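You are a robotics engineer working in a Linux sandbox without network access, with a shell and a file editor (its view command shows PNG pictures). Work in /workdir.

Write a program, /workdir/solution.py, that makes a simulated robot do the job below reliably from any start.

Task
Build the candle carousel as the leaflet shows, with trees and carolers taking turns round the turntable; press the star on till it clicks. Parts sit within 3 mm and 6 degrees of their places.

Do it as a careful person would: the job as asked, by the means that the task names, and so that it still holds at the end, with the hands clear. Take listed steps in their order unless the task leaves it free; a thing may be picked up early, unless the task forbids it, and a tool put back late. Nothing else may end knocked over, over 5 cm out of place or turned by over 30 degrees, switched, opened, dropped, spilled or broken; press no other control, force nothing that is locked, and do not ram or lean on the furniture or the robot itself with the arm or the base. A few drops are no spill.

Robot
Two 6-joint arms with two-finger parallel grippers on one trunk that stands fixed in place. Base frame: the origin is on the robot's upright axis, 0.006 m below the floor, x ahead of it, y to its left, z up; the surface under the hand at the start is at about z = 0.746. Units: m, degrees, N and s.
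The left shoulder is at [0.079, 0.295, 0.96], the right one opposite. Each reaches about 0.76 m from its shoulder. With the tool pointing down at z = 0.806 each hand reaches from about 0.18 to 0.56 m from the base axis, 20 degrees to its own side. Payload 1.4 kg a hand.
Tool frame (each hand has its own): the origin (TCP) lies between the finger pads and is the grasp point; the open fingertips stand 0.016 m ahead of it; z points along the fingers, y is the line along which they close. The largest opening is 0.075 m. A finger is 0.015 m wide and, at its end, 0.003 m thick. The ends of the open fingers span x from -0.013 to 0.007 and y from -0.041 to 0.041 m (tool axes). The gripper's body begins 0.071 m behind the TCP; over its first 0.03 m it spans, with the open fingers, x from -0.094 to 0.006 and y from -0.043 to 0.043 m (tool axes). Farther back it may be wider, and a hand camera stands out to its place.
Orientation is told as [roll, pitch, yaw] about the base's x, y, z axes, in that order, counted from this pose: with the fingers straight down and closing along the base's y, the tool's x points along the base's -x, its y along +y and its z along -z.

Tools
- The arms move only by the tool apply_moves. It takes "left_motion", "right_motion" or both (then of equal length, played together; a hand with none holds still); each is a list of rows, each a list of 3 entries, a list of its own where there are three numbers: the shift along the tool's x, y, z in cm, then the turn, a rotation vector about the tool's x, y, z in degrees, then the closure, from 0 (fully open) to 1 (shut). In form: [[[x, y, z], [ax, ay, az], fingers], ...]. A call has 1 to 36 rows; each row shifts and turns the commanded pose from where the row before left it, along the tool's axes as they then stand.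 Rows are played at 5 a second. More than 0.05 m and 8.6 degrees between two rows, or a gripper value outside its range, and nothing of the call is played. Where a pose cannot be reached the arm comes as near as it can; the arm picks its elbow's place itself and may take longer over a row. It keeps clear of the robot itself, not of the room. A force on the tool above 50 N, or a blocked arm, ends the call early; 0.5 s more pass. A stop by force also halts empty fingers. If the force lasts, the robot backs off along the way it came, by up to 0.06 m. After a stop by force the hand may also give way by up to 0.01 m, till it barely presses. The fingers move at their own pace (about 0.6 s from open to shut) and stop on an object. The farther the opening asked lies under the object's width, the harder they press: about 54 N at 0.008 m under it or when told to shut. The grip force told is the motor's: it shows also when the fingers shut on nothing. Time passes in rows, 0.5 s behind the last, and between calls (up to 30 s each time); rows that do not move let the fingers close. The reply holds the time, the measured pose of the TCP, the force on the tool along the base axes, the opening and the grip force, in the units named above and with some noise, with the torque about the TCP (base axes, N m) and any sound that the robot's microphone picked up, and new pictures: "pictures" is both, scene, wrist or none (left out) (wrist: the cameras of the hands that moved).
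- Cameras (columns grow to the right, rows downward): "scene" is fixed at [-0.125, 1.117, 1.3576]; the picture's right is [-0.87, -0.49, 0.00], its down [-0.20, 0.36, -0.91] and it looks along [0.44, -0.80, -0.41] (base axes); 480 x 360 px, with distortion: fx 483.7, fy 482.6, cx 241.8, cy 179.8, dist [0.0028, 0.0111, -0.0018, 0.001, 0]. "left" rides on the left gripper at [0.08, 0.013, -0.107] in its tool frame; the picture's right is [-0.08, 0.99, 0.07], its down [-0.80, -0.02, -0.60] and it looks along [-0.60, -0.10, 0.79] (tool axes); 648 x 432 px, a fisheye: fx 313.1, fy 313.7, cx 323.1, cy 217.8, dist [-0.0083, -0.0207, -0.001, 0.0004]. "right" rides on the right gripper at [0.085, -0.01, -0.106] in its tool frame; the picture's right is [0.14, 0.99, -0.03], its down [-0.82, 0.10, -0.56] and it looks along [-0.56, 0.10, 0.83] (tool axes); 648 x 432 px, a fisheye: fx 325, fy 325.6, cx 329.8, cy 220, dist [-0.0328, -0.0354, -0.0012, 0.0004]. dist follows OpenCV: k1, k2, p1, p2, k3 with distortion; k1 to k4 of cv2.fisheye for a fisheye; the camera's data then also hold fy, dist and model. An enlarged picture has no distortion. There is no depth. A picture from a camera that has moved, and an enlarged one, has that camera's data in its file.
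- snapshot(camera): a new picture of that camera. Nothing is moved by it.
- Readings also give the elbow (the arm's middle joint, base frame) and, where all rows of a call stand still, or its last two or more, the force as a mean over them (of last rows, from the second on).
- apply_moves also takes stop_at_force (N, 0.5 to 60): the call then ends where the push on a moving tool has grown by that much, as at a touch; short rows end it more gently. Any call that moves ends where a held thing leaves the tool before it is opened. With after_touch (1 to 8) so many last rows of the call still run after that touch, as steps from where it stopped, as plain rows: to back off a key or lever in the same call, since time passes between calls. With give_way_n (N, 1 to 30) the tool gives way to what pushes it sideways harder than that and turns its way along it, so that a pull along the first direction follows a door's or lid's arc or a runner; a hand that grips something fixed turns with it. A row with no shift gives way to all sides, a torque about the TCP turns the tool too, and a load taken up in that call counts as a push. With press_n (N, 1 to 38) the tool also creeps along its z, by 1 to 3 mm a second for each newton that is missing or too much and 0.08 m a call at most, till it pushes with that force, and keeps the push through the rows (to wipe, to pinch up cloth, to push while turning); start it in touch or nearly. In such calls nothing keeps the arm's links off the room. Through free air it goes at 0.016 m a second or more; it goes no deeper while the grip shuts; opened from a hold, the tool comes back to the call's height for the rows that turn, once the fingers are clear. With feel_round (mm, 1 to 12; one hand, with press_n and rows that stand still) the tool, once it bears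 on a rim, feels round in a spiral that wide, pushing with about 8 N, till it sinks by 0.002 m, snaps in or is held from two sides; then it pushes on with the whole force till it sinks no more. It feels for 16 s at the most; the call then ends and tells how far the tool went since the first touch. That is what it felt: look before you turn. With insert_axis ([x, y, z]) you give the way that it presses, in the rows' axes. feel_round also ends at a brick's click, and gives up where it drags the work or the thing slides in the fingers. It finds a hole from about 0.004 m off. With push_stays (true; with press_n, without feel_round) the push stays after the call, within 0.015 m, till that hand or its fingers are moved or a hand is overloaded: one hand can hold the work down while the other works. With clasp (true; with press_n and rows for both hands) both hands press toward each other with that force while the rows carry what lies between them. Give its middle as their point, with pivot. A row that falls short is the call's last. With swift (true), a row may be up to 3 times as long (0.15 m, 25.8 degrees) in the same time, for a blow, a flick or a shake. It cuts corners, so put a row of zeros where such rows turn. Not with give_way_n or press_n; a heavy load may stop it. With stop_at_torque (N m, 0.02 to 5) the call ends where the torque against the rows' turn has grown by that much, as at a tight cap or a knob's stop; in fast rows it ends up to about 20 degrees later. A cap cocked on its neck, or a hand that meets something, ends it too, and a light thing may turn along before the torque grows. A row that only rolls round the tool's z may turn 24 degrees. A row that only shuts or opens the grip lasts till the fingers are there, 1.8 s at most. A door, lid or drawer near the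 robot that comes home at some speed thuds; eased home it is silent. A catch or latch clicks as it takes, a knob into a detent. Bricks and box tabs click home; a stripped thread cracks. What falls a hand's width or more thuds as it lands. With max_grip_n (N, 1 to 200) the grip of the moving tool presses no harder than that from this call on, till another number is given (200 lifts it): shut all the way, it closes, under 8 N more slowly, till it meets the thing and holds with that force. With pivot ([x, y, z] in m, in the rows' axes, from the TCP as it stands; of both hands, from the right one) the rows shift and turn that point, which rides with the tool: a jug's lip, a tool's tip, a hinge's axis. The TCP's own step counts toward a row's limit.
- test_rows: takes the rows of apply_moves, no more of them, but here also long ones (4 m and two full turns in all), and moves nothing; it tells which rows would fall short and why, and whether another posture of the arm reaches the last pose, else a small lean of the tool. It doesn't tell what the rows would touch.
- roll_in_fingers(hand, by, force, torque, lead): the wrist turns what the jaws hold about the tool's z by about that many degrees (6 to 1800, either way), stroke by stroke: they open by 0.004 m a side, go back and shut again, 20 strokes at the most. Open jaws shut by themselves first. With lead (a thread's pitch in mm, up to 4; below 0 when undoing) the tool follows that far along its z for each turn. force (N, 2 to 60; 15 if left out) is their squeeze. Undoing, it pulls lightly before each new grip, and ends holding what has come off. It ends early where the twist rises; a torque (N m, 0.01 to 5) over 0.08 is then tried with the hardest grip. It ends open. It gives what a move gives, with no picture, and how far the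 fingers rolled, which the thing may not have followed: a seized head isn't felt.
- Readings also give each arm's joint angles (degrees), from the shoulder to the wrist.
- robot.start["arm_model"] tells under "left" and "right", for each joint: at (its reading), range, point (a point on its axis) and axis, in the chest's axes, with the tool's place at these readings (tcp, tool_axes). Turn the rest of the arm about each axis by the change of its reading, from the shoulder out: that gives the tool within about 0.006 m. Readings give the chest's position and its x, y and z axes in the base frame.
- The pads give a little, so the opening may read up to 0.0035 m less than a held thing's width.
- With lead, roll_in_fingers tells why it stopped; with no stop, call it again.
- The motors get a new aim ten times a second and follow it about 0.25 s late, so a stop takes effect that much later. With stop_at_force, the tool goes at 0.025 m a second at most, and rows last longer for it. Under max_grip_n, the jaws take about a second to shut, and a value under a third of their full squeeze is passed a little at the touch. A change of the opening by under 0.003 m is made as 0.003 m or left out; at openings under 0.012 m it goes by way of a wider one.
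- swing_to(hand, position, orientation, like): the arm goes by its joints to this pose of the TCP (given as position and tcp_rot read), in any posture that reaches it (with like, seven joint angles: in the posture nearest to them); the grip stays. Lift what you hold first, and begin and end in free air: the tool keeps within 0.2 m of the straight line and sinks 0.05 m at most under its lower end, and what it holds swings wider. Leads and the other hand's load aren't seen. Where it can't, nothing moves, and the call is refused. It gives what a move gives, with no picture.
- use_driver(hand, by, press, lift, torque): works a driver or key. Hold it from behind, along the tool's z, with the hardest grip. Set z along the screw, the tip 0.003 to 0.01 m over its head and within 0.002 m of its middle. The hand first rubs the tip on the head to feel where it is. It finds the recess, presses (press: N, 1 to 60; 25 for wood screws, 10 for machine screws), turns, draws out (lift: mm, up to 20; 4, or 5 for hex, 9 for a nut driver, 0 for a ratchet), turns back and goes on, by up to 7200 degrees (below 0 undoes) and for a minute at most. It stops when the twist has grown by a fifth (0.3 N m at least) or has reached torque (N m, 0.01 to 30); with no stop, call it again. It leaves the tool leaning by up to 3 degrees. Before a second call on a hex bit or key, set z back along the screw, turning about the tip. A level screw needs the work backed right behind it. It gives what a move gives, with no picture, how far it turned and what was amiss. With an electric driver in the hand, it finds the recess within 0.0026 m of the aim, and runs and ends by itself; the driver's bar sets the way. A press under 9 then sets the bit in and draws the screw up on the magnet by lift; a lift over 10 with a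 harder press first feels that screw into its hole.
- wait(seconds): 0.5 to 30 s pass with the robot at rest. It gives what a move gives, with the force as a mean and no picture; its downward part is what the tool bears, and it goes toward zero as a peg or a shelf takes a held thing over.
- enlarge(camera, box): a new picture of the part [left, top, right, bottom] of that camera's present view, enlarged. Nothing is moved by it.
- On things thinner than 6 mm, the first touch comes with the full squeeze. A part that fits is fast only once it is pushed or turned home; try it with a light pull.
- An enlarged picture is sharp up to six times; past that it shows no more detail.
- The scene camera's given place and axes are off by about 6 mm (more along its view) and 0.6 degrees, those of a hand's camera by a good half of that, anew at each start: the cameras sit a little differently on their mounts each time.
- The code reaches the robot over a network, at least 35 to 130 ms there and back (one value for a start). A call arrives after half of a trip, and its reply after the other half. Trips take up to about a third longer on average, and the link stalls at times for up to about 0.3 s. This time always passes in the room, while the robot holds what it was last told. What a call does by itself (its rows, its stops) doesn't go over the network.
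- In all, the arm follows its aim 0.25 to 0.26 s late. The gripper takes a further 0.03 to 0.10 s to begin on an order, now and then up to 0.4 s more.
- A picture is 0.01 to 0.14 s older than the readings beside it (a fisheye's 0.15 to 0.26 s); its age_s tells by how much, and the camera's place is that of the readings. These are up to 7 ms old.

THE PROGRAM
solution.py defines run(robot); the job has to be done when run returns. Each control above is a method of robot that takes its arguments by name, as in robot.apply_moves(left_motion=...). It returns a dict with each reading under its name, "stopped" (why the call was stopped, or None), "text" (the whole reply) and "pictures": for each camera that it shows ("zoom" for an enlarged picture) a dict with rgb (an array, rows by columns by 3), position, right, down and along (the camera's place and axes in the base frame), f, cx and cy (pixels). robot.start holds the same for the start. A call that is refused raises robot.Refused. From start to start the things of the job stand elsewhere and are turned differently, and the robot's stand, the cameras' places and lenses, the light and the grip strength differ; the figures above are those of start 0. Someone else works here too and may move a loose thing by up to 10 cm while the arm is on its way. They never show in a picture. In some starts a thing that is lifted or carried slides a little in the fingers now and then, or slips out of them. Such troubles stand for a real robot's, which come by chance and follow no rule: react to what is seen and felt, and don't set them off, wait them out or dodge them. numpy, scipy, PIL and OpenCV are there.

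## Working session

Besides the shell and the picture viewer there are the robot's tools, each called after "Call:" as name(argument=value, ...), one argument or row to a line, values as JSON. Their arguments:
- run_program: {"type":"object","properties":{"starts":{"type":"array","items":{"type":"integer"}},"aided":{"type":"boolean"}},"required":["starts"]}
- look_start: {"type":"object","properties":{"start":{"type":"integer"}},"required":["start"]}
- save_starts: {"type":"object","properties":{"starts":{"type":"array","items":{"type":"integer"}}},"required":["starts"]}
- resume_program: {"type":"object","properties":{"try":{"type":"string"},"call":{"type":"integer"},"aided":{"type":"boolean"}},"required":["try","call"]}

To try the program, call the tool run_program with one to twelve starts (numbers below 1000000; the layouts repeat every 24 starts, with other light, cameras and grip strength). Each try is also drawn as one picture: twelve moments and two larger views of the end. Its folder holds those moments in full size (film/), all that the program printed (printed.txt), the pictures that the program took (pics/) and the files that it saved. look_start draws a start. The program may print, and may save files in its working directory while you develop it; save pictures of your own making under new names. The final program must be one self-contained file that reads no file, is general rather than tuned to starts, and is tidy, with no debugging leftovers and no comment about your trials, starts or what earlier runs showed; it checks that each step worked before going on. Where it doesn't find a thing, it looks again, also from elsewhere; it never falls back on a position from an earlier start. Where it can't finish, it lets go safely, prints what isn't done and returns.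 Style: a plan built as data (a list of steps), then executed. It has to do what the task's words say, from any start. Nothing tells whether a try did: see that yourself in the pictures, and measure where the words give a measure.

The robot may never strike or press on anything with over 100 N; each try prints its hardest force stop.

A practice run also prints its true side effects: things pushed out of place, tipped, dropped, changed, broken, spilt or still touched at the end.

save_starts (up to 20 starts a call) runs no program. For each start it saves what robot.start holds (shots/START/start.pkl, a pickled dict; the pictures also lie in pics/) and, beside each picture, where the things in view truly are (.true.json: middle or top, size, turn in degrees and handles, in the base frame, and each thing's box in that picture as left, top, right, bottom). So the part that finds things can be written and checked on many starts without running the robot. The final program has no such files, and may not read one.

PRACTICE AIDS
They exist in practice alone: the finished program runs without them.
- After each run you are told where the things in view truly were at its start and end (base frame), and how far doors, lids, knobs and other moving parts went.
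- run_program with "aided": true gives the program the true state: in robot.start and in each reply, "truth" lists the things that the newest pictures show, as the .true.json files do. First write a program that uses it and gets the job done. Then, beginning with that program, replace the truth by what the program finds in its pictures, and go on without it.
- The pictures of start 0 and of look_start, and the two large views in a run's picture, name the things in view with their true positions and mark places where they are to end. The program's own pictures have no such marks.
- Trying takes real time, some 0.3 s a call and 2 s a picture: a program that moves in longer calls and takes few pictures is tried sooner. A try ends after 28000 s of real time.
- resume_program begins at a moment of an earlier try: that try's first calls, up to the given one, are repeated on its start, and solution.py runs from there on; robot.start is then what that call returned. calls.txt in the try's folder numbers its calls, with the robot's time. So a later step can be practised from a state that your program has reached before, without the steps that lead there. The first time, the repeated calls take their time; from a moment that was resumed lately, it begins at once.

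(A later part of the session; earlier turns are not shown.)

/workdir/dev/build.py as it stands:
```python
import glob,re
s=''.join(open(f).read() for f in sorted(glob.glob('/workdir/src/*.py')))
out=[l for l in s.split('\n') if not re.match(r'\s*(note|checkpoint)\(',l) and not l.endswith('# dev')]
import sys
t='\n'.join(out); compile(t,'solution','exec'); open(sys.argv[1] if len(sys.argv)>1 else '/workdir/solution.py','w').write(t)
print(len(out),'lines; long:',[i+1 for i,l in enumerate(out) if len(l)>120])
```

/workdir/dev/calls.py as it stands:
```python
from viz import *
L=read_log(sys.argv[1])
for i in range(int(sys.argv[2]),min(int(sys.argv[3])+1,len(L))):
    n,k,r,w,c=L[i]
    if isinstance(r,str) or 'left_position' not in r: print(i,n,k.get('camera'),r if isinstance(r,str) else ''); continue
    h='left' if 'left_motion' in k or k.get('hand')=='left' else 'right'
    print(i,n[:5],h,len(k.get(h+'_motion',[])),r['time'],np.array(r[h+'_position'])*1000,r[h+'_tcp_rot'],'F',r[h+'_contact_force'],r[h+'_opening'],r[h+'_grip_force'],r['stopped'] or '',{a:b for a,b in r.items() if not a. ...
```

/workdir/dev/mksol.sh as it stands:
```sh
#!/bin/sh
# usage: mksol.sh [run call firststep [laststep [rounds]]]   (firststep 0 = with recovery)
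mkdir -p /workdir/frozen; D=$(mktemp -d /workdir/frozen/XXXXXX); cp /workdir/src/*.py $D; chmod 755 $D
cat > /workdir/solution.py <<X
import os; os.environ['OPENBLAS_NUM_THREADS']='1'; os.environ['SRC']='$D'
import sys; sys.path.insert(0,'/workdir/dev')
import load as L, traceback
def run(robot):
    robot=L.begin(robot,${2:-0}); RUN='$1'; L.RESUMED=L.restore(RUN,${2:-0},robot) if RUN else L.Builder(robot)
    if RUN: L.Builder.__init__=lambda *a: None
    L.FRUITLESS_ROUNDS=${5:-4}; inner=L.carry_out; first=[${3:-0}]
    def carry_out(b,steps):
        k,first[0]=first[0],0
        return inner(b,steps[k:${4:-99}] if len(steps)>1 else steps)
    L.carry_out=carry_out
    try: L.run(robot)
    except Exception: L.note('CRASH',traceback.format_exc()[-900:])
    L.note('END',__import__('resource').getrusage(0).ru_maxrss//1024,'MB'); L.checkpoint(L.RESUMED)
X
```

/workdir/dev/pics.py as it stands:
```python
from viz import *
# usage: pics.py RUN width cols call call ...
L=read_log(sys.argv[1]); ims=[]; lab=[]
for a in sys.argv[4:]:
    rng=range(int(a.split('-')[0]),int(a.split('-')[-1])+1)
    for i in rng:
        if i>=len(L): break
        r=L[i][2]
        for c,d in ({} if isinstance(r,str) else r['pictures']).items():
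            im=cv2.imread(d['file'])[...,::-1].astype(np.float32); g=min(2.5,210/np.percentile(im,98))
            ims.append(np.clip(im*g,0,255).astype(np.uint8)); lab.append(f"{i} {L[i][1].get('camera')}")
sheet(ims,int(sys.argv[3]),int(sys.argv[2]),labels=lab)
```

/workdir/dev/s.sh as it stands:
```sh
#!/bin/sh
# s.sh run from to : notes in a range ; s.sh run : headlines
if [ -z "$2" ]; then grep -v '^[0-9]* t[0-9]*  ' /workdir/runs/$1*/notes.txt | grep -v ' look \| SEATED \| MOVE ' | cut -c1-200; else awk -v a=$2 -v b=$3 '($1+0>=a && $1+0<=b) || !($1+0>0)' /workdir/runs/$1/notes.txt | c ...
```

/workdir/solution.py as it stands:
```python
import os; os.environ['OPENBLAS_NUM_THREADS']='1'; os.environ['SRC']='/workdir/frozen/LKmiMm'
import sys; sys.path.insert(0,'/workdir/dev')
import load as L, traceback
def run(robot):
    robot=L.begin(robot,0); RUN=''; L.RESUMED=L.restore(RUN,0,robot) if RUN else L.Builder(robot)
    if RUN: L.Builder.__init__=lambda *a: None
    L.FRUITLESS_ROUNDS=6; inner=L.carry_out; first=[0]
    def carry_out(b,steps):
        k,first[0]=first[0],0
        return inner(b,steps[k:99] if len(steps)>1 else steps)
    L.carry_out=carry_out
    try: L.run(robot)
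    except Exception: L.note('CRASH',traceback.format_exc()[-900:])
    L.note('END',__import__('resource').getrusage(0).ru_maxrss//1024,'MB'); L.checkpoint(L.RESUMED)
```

View /tmp/m.png

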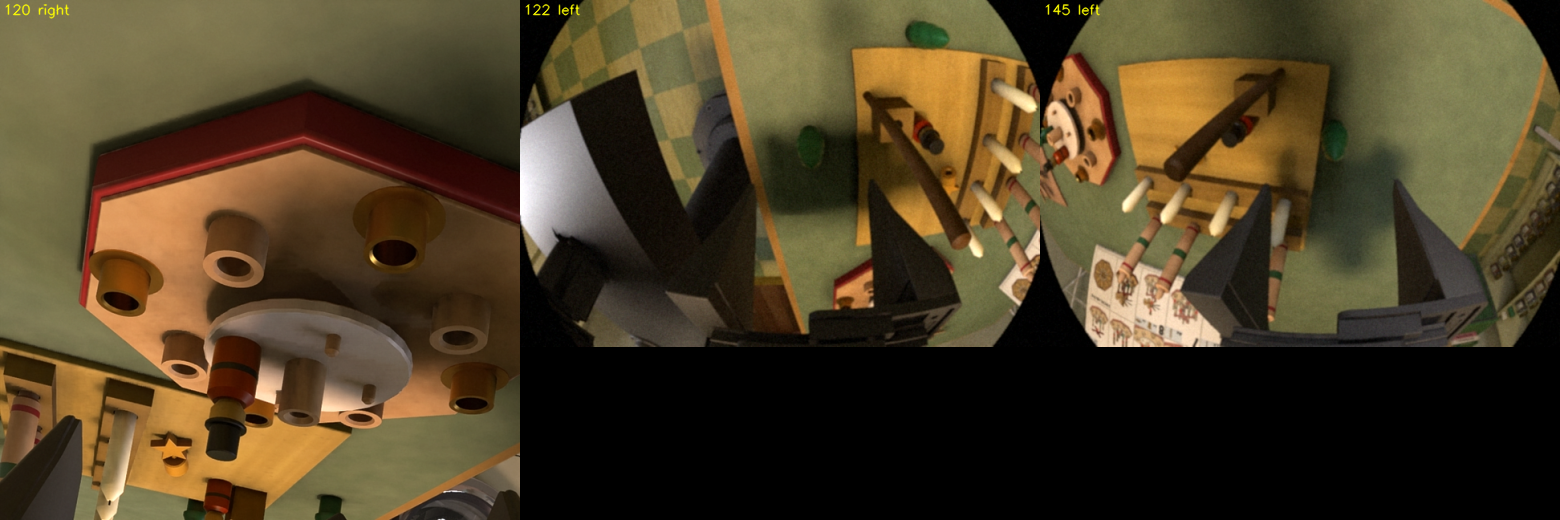

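```bash
cd /workdir && python dev/build.py /tmp/sol.py && sh dev/mksol.sh '' '' '' '' 6
```

```text
2461 lines; long: []
```

Call:
run_program(
  starts=[127,128,129,130,131,132],
)

```text
start 127: the program ran to its end; ended at 876 s after 567 calls; force stops 0; side effects: none; picture: runs/033_start127/film.png
truly, at the start (base frame, m): carousel base middle [0.5, 0.029, 0.76], turned -82.0 degrees; carousel turntable middle [0.36, -0.366, 0.765], turned -40.0 degrees; green fir tree middle [0.362, 0.348, 0.777], turned 138.0 degrees; red caroler middle [0.324, 0.206, 0.774], turned 40.0 degrees; green fir tree middle [0.249, 0.253, 0.771], turned 62.0 degrees; red caroler middle [0.384, 0.277, 0.774], turned 10.0 degrees; carousel pillar middle [0.496, 0.354, 0.811], turned 154.0 degrees; carousel candle middle [0.44, 0.352, 0.783], turned -4.0 degrees; carousel pillar middle [0.498, 0.299, 0.811], turned -47.0 degrees; carousel candle middle [0.42, 0.302, 0.783], turned 146.0 degrees; carousel pillar middle [0.477, 0.235, 0.811], turned -41.0 degrees; carousel candle middle [0.444, 0.243, 0.783], turned -49.0 degrees; carousel pillar middle [0.502, 0.19, 0.811], turned -88.0 degrees; carousel candle middle [0.446, 0.188, 0.783], turned -88.0 degrees; carousel cross middle [0.364, -0.144, 0.762], turned 97.0 degrees; carousel spindle middle [0.325, 0.3, 0.824], turned 20.0 degrees
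truly, at the end (base frame, m): carousel base middle [0.402, 0.039, 0.76], turned -82.0 degrees; carousel turntable middle [0.402, 0.039, 0.783], turned 9.0 degrees; green fir tree middle [0.372, 0.035, 0.806], turned -22.0 degrees; red caroler middle [0.407, 0.01, 0.804], turned 16.0 degrees; green fir tree middle [0.431, 0.044, 0.806], turned 128.0 degrees; red caroler middle [0.397, 0.069, 0.804], turned 168.0 degrees; carousel pillar middle [0.452, 0.0, 0.822], turned 115.0 degrees; carousel candle middle [0.48, 0.049, 0.795], turned -59.0 degrees; carousel pillar middle [0.441, 0.09, 0.822], turned -56.0 degrees; carousel candle middle [0.322, 0.029, 0.795], turned 107.0 degrees; carousel pillar middle [0.351, 0.078, 0.822], turned -80.0 degrees; carousel candle middle [0.391, 0.118, 0.795], turned -88.0 degrees; carousel pillar middle [0.362, -0.011, 0.822], turned -82.0 degrees; carousel candle middle [0.412, -0.04, 0.795], turned -37.0 degrees; carousel cross middle [0.402, 0.039, 0.882], turned 97.0 degrees; carousel spindle middle [0.402, 0.04, 0.853], turned -16.0 degrees
The carousel is built.

start 128: the program ran to its end; ended at 1138 s after 667 calls; force stops 0; side effects: none; picture: runs/033_start128/film.png
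truly, at the start (base frame, m): carousel base middle [0.404, -0.007, 0.761], turned -83.0 degrees; carousel turntable middle [0.262, -0.398, 0.766], turned -73.0 degrees; green fir tree middle [0.242, 0.202, 0.778], turned -178.0 degrees; red caroler middle [0.31, 0.212, 0.776], turned -4.0 degrees; green fir tree middle [0.234, 0.381, 0.773], turned 35.0 degrees; red caroler middle [0.355, 0.36, 0.77], turned 173.0 degrees; carousel pillar middle [0.421, 0.322, 0.814], turned -148.0 degrees; carousel candle middle [0.363, 0.32, 0.785], turned -18.0 degrees; carousel pillar middle [0.425, 0.266, 0.814], turned -89.0 degrees; carousel candle middle [0.343, 0.265, 0.785], turned 158.0 degrees; carousel pillar middle [0.405, 0.212, 0.814], turned 158.0 degrees; carousel candle middle [0.369, 0.208, 0.785], turned -142.0 degrees; carousel pillar middle [0.429, 0.154, 0.814], turned -89.0 degrees; carousel candle middle [0.371, 0.152, 0.785], turned -88.0 degrees; carousel cross middle [0.314, -0.231, 0.763], turned 89.0 degrees; carousel spindle middle [0.256, 0.284, 0.827], turned -144.0 degrees
truly, at the end (base frame, m): carousel base middle [0.386, -0.026, 0.761], turned -83.0 degrees; carousel turntable middle [0.386, -0.026, 0.785], turned 8.0 degrees; green fir tree middle [0.417, -0.021, 0.808], turned 127.0 degrees; red caroler middle [0.391, -0.056, 0.806], turned 2.0 degrees; green fir tree middle [0.355, -0.031, 0.808], turned -169.0 degrees; red caroler middle [0.382, 0.004, 0.806], turned 148.0 degrees; carousel pillar middle [0.426, 0.026, 0.825], turned 173.0 degrees; carousel candle middle [0.305, -0.036, 0.797], turned -57.0 degrees; carousel pillar middle [0.334, 0.015, 0.825], turned -126.0 degrees; carousel candle middle [0.376, 0.055, 0.797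], turned 150.0 degrees; carousel pillar middle [0.346, -0.078, 0.825], turned 104.0 degrees; carousel candle middle [0.468, -0.015, 0.797], turned -165.0 degrees; carousel pillar middle [0.438, -0.066, 0.825], turned -142.0 degrees; carousel candle middle [0.397, -0.107, 0.797], turned -66.0 degrees; carousel cross middle [0.387, -0.026, 0.886], turned 97.0 degrees; carousel spindle middle [0.387, -0.026, 0.857], turned -138.0 degrees
/workdir/frozen/szsyHr/j_handling.py:376: RuntimeWarning: invalid value encountered in arccos
  note("MOVE", seat.kind.name, seat.at, move.arm.hand, move.cost, "tilt", np.arccos(-move.grip[2, 2]) / DEG, move.grips.hold.heights)
Could not put the star on the fan: the fingers missed the star.
Could not put the star on the fan: the hand did not get to the star.
The carousel is built.

start 129: the program ran to its end; ended at 800 s after 568 calls; force stops 0; side effects: none; picture: runs/033_start129/film.png
truly, at the start (base frame, m): carousel base middle [0.569, 0.021, 0.753], turned -85.0 degrees; carousel turntable middle [0.396, -0.383, 0.763], turned -50.0 degrees; green fir tree middle [0.466, 0.24, 0.77], turned -167.0 degrees; red caroler middle [0.374, 0.198, 0.767], turned -148.0 degrees; green fir tree middle [0.31, 0.205, 0.764], turned -54.0 degrees; red caroler middle [0.531, 0.383, 0.762], turned 81.0 degrees; carousel pillar middle [0.544, 0.344, 0.805], turned -162.0 degrees; carousel candle middle [0.507, 0.332, 0.777], turned 108.0 degrees; carousel pillar middle [0.55, 0.288, 0.805], turned -52.0 degrees; carousel candle middle [0.492, 0.282, 0.777], turned 36.0 degrees; carousel pillar middle [0.556, 0.232, 0.805], turned -10.0 degrees; carousel candle middle [0.498, 0.226, 0.777], turned -136.0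 degrees; carousel pillar middle [0.562, 0.177, 0.805], turned -84.0 degrees; carousel candle middle [0.504, 0.17, 0.777], turned -84.0 degrees; carousel cross middle [0.431, -0.221, 0.755], turned 91.0 degrees; carousel spindle middle [0.396, 0.304, 0.819], turned 169.0 degrees
truly, at the end (base frame, m): carousel base middle [0.405, -0.036, 0.753], turned -85.0 degrees; carousel turntable middle [0.405, -0.037, 0.776], turned 3.0 degrees; green fir tree middle [0.375, -0.038, 0.8], turned 165.0 degrees; red caroler middle [0.407, -0.067, 0.797], turned 153.0 degrees; green fir tree middle [0.437, -0.035, 0.8], turned -22.0 degrees; red caroler middle [0.404, -0.006, 0.797], turned 38.0 degrees; carousel pillar middle [0.455, -0.079, 0.817], turned 171.0 degrees; carousel candle middle [0.323, -0.043, 0.788], turned 66.0 degrees; carousel pillar middle [0.362, -0.087, 0.817], turned -79.0 degrees; carousel candle middle [0.487, -0.029, 0.788], turned -6.0 degrees; carousel pillar middle [0.447, 0.014, 0.817], turned -52.0 degrees; carousel candle middle [0.398, 0.045, 0.788], turned -174.0 degrees; carousel pillar middle [0.354, 0.006, 0.817], turned -112.0 degrees; carousel candle middle [0.412, -0.118, 0.788], turned -51.0 degrees; carousel cross middle [0.404, -0.037, 0.878], turned 95.0 degrees; carousel spindle middle [0.404, -0.037, 0.849], turned 126.0 degrees
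The carousel is built.

start 130: the program ran to its end; ended at 814 s after 568 calls; force stops 0; side effects: none; picture: runs/033_start130/film.png
truly, at the start (base frame, m): carousel base middle [0.587, 0.092, 0.756], turned -75.0 degrees; carousel turntable middle [0.443, -0.25, 0.761], turned 8.0 degrees; green fir tree middle [0.402, 0.373, 0.773], turned -153.0 degrees; red caroler middle [0.377, 0.277, 0.771], turned 27.0 degrees; green fir tree middle [0.318, 0.223, 0.767], turned 17.0 degrees; red caroler middle [0.475, 0.442, 0.765], turned -20.0 degrees; carousel pillar middle [0.531, 0.403, 0.808], turned 1.0 degrees; carousel candle middle [0.475, 0.392, 0.78], turned 49.0 degrees; carousel pillar middle [0.542, 0.348, 0.808], turned -85.0 degrees; carousel candle middle [0.486, 0.337, 0.78], turned 124.0 degrees; carousel pillar middle [0.53, 0.299, 0.808], turned -126.0 degrees; carousel candle middle [0.496, 0.283, 0.78], turned -154.0 degrees; carousel pillar middle [0.563, 0.239, 0.808], turned -79.0 degrees; carousel candle middle [0.506, 0.229, 0.78], turned -79.0 degrees; carousel cross middle [0.511, -0.127, 0.758], turned -88.0 degrees; carousel spindle middle [0.35, 0.345, 0.821], turned 22.0 degrees
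truly, at the end (base frame, m): carousel base middle [0.422, 0.058, 0.756], turned -76.0 degrees; carousel turntable middle [0.422, 0.058, 0.779], turned 14.0 degrees; green fir tree middle [0.414, 0.087, 0.803], turned -154.0 degrees; red caroler middle [0.452, 0.065, 0.8], turned 26.0 degrees; green fir tree middle [0.429, 0.029, 0.803], turned -27.0 degrees; red caroler middle [0.392, 0.051, 0.8], turned -20.0 degrees; carousel pillar middle [0.388, 0.002, 0.819], turned -45.0 degrees; carousel candle middle [0.442, -0.02, 0.791], turned 18.0 degrees; carousel pillar middle [0.366, 0.092, 0.819], turned -131.0 degrees; carousel candle middle [0.501, 0.078, 0.791], turned 77.0 degrees; carousel pillar middle [0.455, 0.114, 0.819], turned 159.0 degrees; carousel candle middle [0.343, 0.039, 0.791], turned -169.0 degrees; carousel pillar middle [0.478, 0.025, 0.819], turned -125.0 degrees; carousel candle middle [0.402, 0.137, 0.791], turned -140.0 degrees; carousel cross middle [0.422, 0.058, 0.88], turned -76.0 degrees; carousel spindle middle [0.422, 0.057, 0.851], turned -26.0 degrees
Could not set out the base: the base is not where it was.
The carousel is built.

start 131: the program ran to its end; ended at 920 s after 569 calls; force stops 0; side effects: none; picture: runs/033_start131/film.png
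truly, at the start (base frame, m): carousel base middle [0.469, -0.099, 0.757], turned -101.0 degrees; carousel turntable middle [0.253, -0.447, 0.768], turned 64.0 degrees; green fir tree middle [0.528, 0.28, 0.769], turned -135.0 degrees; red caroler middle [0.393, 0.202, 0.772], turned 44.0 degrees; green fir tree middle [0.329, 0.212, 0.769], turned 108.0 degrees; red caroler middle [0.367, 0.306, 0.766], turned 66.0 degrees; carousel pillar middle [0.544, 0.23, 0.81], turned -143.0 degrees; carousel candle middle [0.486, 0.238, 0.781], turned 108.0 degrees; carousel pillar middle [0.535, 0.174, 0.81], turned -103.0 degrees; carousel candle middle [0.477, 0.182, 0.781], turned 87.0 degrees; carousel pillar middle [0.506, 0.118, 0.81], turned 73.0 degrees; carousel candle middle [0.469, 0.126, 0.781], turned -113.0 degrees; carousel pillar middle [0.519, 0.062, 0.81], turned -99.0 degrees; carousel candle middle [0.461, 0.07, 0.781], turned -99.0 degrees; carousel cross middle [0.271, -0.26, 0.759], turned 1.0 degrees; carousel spindle middle [0.37, 0.227, 0.824], turned 63.0 degrees
truly, at the end (base frame, m): carousel base middle [0.351, -0.067, 0.757], turned -102.0 degrees; carousel turntable middle [0.351, -0.067, 0.781], turned 166.0 degrees; green fir tree middle [0.359, -0.037, 0.805], turned -163.0 degrees; red caroler middle [0.321, -0.06, 0.802], turned -12.0 degrees; green fir tree middle [0.344, -0.097, 0.805], turned 124.0 degrees; red caroler middle [0.381, -0.075, 0.802], turned -20.0 degrees; carousel pillar middle [0.387, -0.123, 0.822], turned 176.0 degrees; carousel candle middle [0.269, -0.05, 0.793], turned -23.0 degrees; carousel pillar middle [0.407, -0.031, 0.822], turned -115.0 degrees; carousel candle middle [0.368, 0.013, 0.793], turned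 30.0 degrees; carousel pillar middle [0.295, -0.104, 0.822], turned 17.0 degrees; carousel candle middle [0.334, -0.148, 0.793], turned -64.0 degrees; carousel pillar middle [0.315, -0.012, 0.822], turned -125.0 degrees; carousel candle middle [0.432, -0.085, 0.793], turned 25.0 degrees; carousel cross middle [0.35, -0.067, 0.883], turned -12.0 degrees; carousel spindle middle [0.351, -0.068, 0.854], turned 22.0 degrees
The carousel is built.

start 132: the program ran to its end; ended at 837 s after 548 calls; force stops 0; side effects: none; picture: runs/033_start132/film.png
truly, at the start (base frame, m): carousel base middle [0.435, 0.133, 0.756], turned -87.0 degrees; carousel turntable middle [0.311, -0.26, 0.767], turned -82.0 degrees; green fir tree middle [0.292, 0.358, 0.773], turned 11.0 degrees; red caroler middle [0.335, 0.393, 0.771], turned 144.0 degrees; green fir tree middle [0.251, 0.323, 0.767], turned 153.0 degrees; red caroler middle [0.268, 0.433, 0.771], turned 8.0 degrees; carousel pillar middle [0.433, 0.44, 0.808], turned 80.0 degrees; carousel candle middle [0.396, 0.443, 0.78], turned -5.0 degrees; carousel pillar middle [0.456, 0.39, 0.808], turned -169.0 degrees; carousel candle middle [0.399, 0.388, 0.78], turned 141.0 degrees; carousel pillar middle [0.459, 0.335, 0.808], turned 179.0 degrees; carousel candle middle [0.375, 0.323, 0.78], turned -40.0 degrees; carousel pillar middle [0.462, 0.279, 0.808], turned -87.0 degrees; carousel candle middle [0.404, 0.277, 0.78], turned -87.0 degrees; carousel cross middle [0.318, -0.113, 0.758], turned 96.0 degrees; carousel spindle middle [0.268, 0.398, 0.822], turned -169.0 degrees
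truly, at the end (base frame, m): carousel base middle [0.435, 0.133, 0.756], turned -87.0 degrees; carousel turntable middle [0.435, 0.133, 0.779], turned 0.0 degrees; green fir tree middle [0.405, 0.133, 0.803], turned -46.0 degrees; red caroler middle [0.435, 0.103, 0.801], turned -19.0 degrees; green fir tree middle [0.465, 0.133, 0.803], turned -161.0 degrees; red caroler middle [0.435, 0.164, 0.801], turned -81.0 degrees; carousel pillar middle [0.387, 0.177, 0.82], turned 38.0 degrees; carousel candle middle [0.516, 0.138, 0.791], turned 13.0 degrees; carousel pillar middle [0.391, 0.085, 0.82], turned -167.0 degrees; carousel candle middle [0.44, 0.052, 0.791], turned 99.0 degrees; carousel pillar middle [0.479, 0.182, 0.82], turned 152.0 degrees; carousel candle middle [0.431, 0.215, 0.791], turned -126.0 degrees; carousel pillar middle [0.484, 0.09, 0.82], turned -129.0 degrees; carousel candle middle [0.354, 0.129, 0.791], turned -115.0 degrees; carousel cross middle [0.435, 0.133, 0.88], turned -177.0 degrees; carousel spindle middle [0.436, 0.134, 0.851], turned 164.0 degrees
The carousel is built.
```

```bash
cd /workdir && n=$(grep -m1 TROUBLE runs/033_start128/notes.txt | cut -d' ' -f1); sh dev/s.sh 033_start128 $((n-34)) $((n+145)) 170 | grep -v -E "build|load|bring|INSPECT|lined|home" | head -64; grep -h -E "base again|TROUBLE" runs/033_start130/notes.txt; for r in runs/03[23]*; do awk -v r=$r '/PRESS/{l=$7} /pinched/{p=$4} /press .*snap/{print r,"lever",l,"pinch",p,$0}' $r/notes.txt; done | cut -c1-150
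```

```text
496 t764  approach [1.5 1.1 0.5 0.0 -0.2 0.0] [0.2 -0.1 0.1 -0.0 -0.1 0.1] open 49.60
497 t766  approach [-0.1 0.2 0.0 0.1 0.0 0.1] [-0.1 0.2 0.0 0.1 0.0 0.1] open 49.60
498 t767  approach [-0.6 0.3 -0.9 0.1 0.2 0.0] [-0.6 0.3 -0.9 0.1 0.2 0.0] open 49.60
499 t769  closed 25.90 of 27.08 [0.3 -0.0 0.3 -0.0 0.0 -0.0] [-0.4 0.4 0.8]
516 t791 SEATED fan [0.3 -0.4 -0.3 0.4 0.5 -0.3] (0.76 0.70) at [1.7 -1.7 176.6]
516 t791 STAGE star left 7.62 for 42.52 hold (9)
518 t820   near [4.1 -0.9 0.5 -0.1 0.1 0.2] ()
519 t820   close star [-0.7 0.3 -0.5 -1.5 0.6 -0.3] (0.89)
520 t822  approach [0.8 0.9 0.6 0.3 -0.1 -0.1] [0.8 0.9 0.6 0.3 -0.1 -0.1] open 29.20
521 t824  approach [-0.1 0.3 0.7 0.1 -0.1 -0.0] [-0.1 0.3 0.7 0.1 -0.1 -0.0] open 29.20
526 t830  approach [-3.1 0.4 -9.8 0.4 0.1 -0.0] [-0.8 0.3 -3.1 0.2 -0.0 -0.0] open 29.20
527 t831  closed 8.90 of 21.43 [0.3 -2.2 4.2 -0.8 0.2 0.1] [-1.5 -0.7 3.7]
529 t835 TROUBLE put the star on the fan : the fingers missed the star 
535 t848 base again 0.82 [393.5 -33.8 739.9]
560 t903 stock 10 () ()
560 t903 BASE [393.5 -33.8 739.9] [0.0 0.0 0.0]
560 t903 STAGE star left 7.04 for 96.12 hold (6 3)
562 t927   near [4.4 -1.1 -0.6 0.1 0.1 -0.3] ()
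563 t927   close star [0.5 -2.1 -1.1 2.7 -4.1 -1.2] (0.89)
564 t929  approach [-0.3 0.3 -0.0 0.1 0.1 -0.0] [-0.3 0.3 -0.0 0.1 0.1 -0.0] open 25.50
565 t930  approach [0.1 0.5 -0.0 0.1 -0.2 -0.0] [0.1 0.5 -0.0 0.1 -0.2 -0.0] open 25.50
570 t937  approach [2.2 0.5 -3.8 0.1 -0.9 -0.3] [-4.0 -2.6 -7.6 -0.8 0.2 -0.5] open 25.20
571 t939 TROUBLE put the star on the fan : the hand did not get to the star 
576 t947 base again 0.81 [393.1 -33.0 739.9]
601 t1002 stock 10 () ()
601 t1002 BASE [393.1 -33.0 739.9] [0.0 0.0 0.0]
601 t1002 STAGE star left 13.46 for 90.98 hold (6 3)
603 t1029   near [3.4 -2.0 0.4 0.1 -0.1 0.4] ()
604 t1029   close star [-0.4 -0.1 1.0 1.1 -1.7 0.3] (0.87)
605 t1031  approach [0.1 0.1 0.2 0.1 -0.2 -0.0] [0.1 0.1 0.2 0.1 -0.2 -0.0] open 26.30
606 t1032  approach [-0.0 -0.0 0.5 0.0 -0.2 -0.0] [-0.0 -0.0 0.5 0.0 -0.2 -0.0] open 26.30
611 t1039  approach [-4.2 0.9 -8.6 0.6 0.1 0.3] [-1.7 0.8 -3.7 0.3 0.1 0.2] open 26.30
612 t1040  closed 15.50 of 17.82 [1.2 -0.0 -0.2 -0.0 -0.3 -0.1] [0.2 1.4 4.6]
619 t1058 MOVE star [0.0 0.0 33.0] left 2.07 tilt 56.00 (30)
621 t1066   near [4.9 -1.3 0.7 -0.2 -0.4 -0.4] ()
622 t1066   close star [1.4 -3.2 -5.2 0.5 -8.3 -3.5] (0.88)
623 t1068  approach [0.2 0.1 -0.7 -0.3 0.3 -0.0] [0.2 0.1 -0.7 -0.3 0.3 -0.0] open 51.80
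624 t1070  approach [0.1 -0.4 0.3 -0.3 0.1 0.0] [0.1 -0.4 0.3 -0.3 0.1 0.0] open 51.80
629 t1076  approach [0.6 -2.1 -4.9 -0.2 0.0 0.1] [1.2 0.4 -1.6 0.2 -0.1 0.1] open 51.80
630 t1078  closed 28.50 of 28.73 [0.9 1.6 0.2 0.2 -0.2 0.0] [0.4 0.4 2.5]
646 t1104 SEATED star [0.4 0.0 -0.1 0.4 0.7 1.9] (0.61 0.57) at [2.1 -1.8 209.6]
646 t1104 PRESS right 5.03 lever 52.02
649 t1111   near [-0.1 -2.3 0.1 -0.9 -0.1 0.3] ()
650 t1111   close star [-0.7 1.4 -1.5 -0.7 -0.2 1.1] (0.89)
651 t1113  approach [-0.5 -0.3 0.2 -0.1 0.1 -0.0] [-0.5 -0.3 0.2 -0.1 0.1 -0.0] open 23.70
652 t1114  approach [-0.0 -0.1 -1.4 0.0 -0.0 -0.0] [-0.0 -0.1 -1.4 0.0 -0.0 -0.0] open 23.70
653 t1116  approach [0.2 -0.3 -0.7 -0.1 -0.1 -0.0] [0.2 -0.3 -0.7 -0.1 -0.1 -0.0] open 23.70
654 t1117  pinched 4.80 [34.1 29.4 -22.7 -17.6 23.6 62.9]
655 t1119  press 6 [0.5 0.5 4.7] [-0.6 -1.4 -1.4 -0.4 0.2 -0.0] 
656 t1120  press 9 [-0.1 -0.1 6.8] [-0.9 -1.0 -2.8 -0.5 0.5 0.0] snap
667 t1138 END 587 MB
53 t114 TROUBLE set out the base : the base is not where it was 
57 t121 base again 0.06 [584.5 81.1 733.9]
59 t121 base again 0.81 [542.7 74.8 733.9]
98 t195 base again 0.80 [421.5 60.6 733.9]
runs/032_start119 lever 17.62 pinch 4.60 675 t1074  press 15 [-1.4 1.2 11.1] [-3.2 2.3 -4.9 0.8 1.1 -0.0] snap
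runs/032_start76 lever 17.62 pinch 4.60 621 t945  press 24 [0.4 0.2 19.0] [-4.8 -3.0 -5.2 -1.2 1.6 0.1] snap
runs/032_start77 lever 34.91 pinch 4.60 539 t761  press 21 [-2.0 -1.7 15.6] [-4.9 -4.6 -5.8 -1.6 1.7 0.0] snap
runs/032_start78 lever 85.41 pinch 4.80 562 t843  press 15 [-1.8 0.2 14.6] [-1.6 2.4 -2.9 0.8 0.6 0.2] snap
runs/032_start92 lever 85.41 pinch 5.30 594 t917  press 12 [0.0 0.1 9.9] [0.6 0.4 -3.2 0.5 0.4 0.1] snap
runs/032_start94 lever 34.91 pinch 4.80 655 t947  press 6 [-0.3 1.0 6.3] [-0.3 -0.2 -2.3 -0.1 0.1 -0.0] snap
runs/033_start127 lever 52.02 pinch 4.70 557 t860  press 12 [1.2 0.5 11.5] [-2.1 2.3 -3.7 0.7 0.6 0.0] snap
runs/033_start128 lever 52.02 pinch 4.80 656 t1120  press 9 [-0.1 -0.1 6.8] [-0.9 -1.0 -2.8 -0.5 0.5 0.0] snap
runs/033_start129 lever 34.91 pinch 4.80 557 t783  press 18 [-3.0 -1.7 14.2] [-2.6 -2.3 -4.9 -1.0 1.4 -0.0] snap
runs/033_start130 lever 68.88 pinch 4.80 558 t798  press 9 [-1.7 -0.1 5.9] [-1.6 1.6 -3.0 0.5 0.5 0.1] snap
runs/033_start131 lever 17.62 pinch 5.10 558 t902  press 9 [0.1 0.0 8.9] [-1.3 -1.3 -2.7 -0.4 0.3 -0.0] snap
runs/033_start132 lever 68.88 pinch 4.80 538 t822  press 9 [0.0 0.4 7.5] [-1.4 1.1 -2.6 0.4 0.6 0.0] snap
```

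```bash
cd /workdir/dev && python pics.py 033_start128 520 3 518-519 562-563 603-604; python calls.py 033_start128 519 528 | cut -c1-140;  python calls.py 033_start128 564 571 | cut -c1-140; python calls.py 033_start128 605 612 | cut -c1-140; cat gaps.py
```

```text
519 enlarge left 
520 apply left 6 821.9 [227.3 320.9 808.3] [17.0, -9.3, 110.7] F [-0.1, 1.5, 1.1] 0.0292 0.0  
521 apply left 5 823.5 [218.  323.1 775.6] [16.9, -9.4, 110.8] F [0.2, 0.2, 0.3] 0.0292 0.1  
522 apply left 4 824.7 [216.8 323.2 772.8] [16.9, -9.0, 110.5] F [0.5, 0.0, 9.1] 0.0292 0.0  
523 apply left 4 826.1 [222.2 320.8 786.9] [16.6, -9.4, 110.5] F [-0.4, -0.6, -1.3] 0.0292 0.0  
524 apply left 4 827.5 [217.2 321.6 773.5] [16.9, -9.3, 110.7] F [0.2, 0.1, 0.1] 0.0292 0.1  
525 apply left 2 828.6 [217.3 321.2 773.2] [16.9, -9.3, 110.5] F [0.3, 0.6, 0.9] 0.0292 0.1  
526 apply left 2 829.6 [217.4 321.3 773.2] [16.9, -9.3, 110.6] F [0.1, -0.1, 2.0] 0.0292 0.0  
527 apply left 3 831.2 [217.7 319.1 777.4] [17.4, -8.6, 110.6] F [-1.5, -0.7, 3.7] 0.0089 0.1  
528 apply left 3 832.6 [217.6 318.6 778.5] [17.4, -8.5, 110.9] F [-0.3, -0.2, -0.2] 0.0329 0.1  
564 apply left 5 928.9 [217.8 341.  807.9] [-17.2, -16.5, -69.9] F [0.0, 0.0, 0.5] 0.0255 0.0  
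565 apply left 5 930.5 [212.3 328.4 776.3] [-17.5, -16.3, -69.9] F [-1.0, -0.6, -0.2] 0.0255 0.0  
566 apply left 4 931.9 [207.9 324.5 767.4] [-18.1, -15.9, -69.4] F [0.0, 0.8, 10.5] 0.0255 0.1  
567 apply left 4 933.3 [213.4 331.9 777.7] [-17.0, -16.3, -69.9] F [-0.3, -1.3, 0.2] 0.0255 0.1  
568 apply left 4 934.8 [214.1 329.1 772.5] [-16.8, -15.4, -69.6] F [0.7, 2.1, 12.8] 0.0252 0.0  
569 apply left 2 935.8 [214.1 329.2 772.5] [-16.8, -15.4, -69.6] F [0.7, 1.4, 12.9] 0.0252 0.1  
570 apply left 2 936.8 [214.1 329.2 772.5] [-16.8, -15.4, -69.6] F [-0.2, 0.4, 12.9] 0.0252 0.1  
571 apply left 8 939.0 [222.  351.6 834.3] [-17.1, -16.1, -69.8] F [0.1, -0.8, -0.1] 0.0255 0.1  
605 apply left 5 1030.9 [225.1 312.5 808.8] [17.5, -14.8, 101.3] F [0.1, -0.1, -0.1] 0.0263 0.1  
606 apply left 5 1032.5 [214.5 318.2 776.4] [17.5, -14.8, 101.3] F [-0.7, -0.2, 0.2] 0.0263 0.0  
607 apply left 4 1033.9 [214.2 319.4 772.5] [17.3, -14.1, 100.9] F [0.7, -0.9, 13.9] 0.0259 0.1  
608 apply left 4 1035.3 [217.6 314.1 782.2] [17.1, -14.6, 100.9] F [0.1, 0.2, 0.0] 0.0263 0.1  
609 apply left 4 1036.7 [214.  316.5 773.3] [17.3, -14.6, 100.7] F [1.0, -0.6, 5.7] 0.0263 0.1  
610 apply left 2 1037.7 [214.2 316.3 773.2] [17.3, -14.6, 100.8] F [1.2, 0.0, 7.3] 0.0263 0.0  
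611 apply left 2 1038.7 [214.1 316.5 773.2] [17.3, -14.4, 101.2] F [0.6, -0.8, 6.6] 0.0263 0.1  
612 apply left 3 1040.3 [215.3 316.2 773. ] [17.0, -14.3, 101.1] F [0.2, 1.4, 4.6] 0.0155 54.8  
from ck import *
# gaps.py run ck last : least gaps along the commanded rows
run,n,last=sys.argv[1],int(sys.argv[2]),int(sys.argv[3]); B=restore(run,n,R()); L=read_log(run)
prev=[l[2] for l in L[:n+1] if isinstance(l[2],dict) and 'left_position' in l[2]][-1]
for i in range(n+1,last+1):
    _,k,r,*_=L[i]
    for a in B.arms:
        if a.hand+'_motion' in k:
            T=read_tool(r,a.hand); Ts=[T]
            for row in k[a.hand+'_motion'][::-1]:
                for _ in range(4): T=T@inverse(pose(np.array(row[0])/400,turn(np.array(row[1])*DEG/4))); Ts.append(T)
            m=joints_for(a.hand,np.array(Ts[::-1]))[0]; j=m+a.slack(m); c,rad=a.balls(j,max(r[a.hand+'_opening'],prev[a.hand+'_opening'])); out=[]
            for t in B.things:
                d=(t.distance(c.reshape(-1,3),np.ones(c.size//3)).reshape(c.shape[:2])-rad); s,b=np.unravel_index(d.argmin(),d.shape)
                if d.min()<.022: out.append(f"{t.kind.name}{np.round(t.middle[:2],2)} {d.min()/MM:.0f}mm row{s//4} ball{np.round(place(inverse(tool_pose(a.hand,j[s])),c[s,b])/MM)}")
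            print(i,a.hand[0],len(k[a.hand+'_motion']),r[a.hand+'_contact_force'],'; '.join(out))
    if isinstance(r,dict) and 'left_position' in r: prev=r
```

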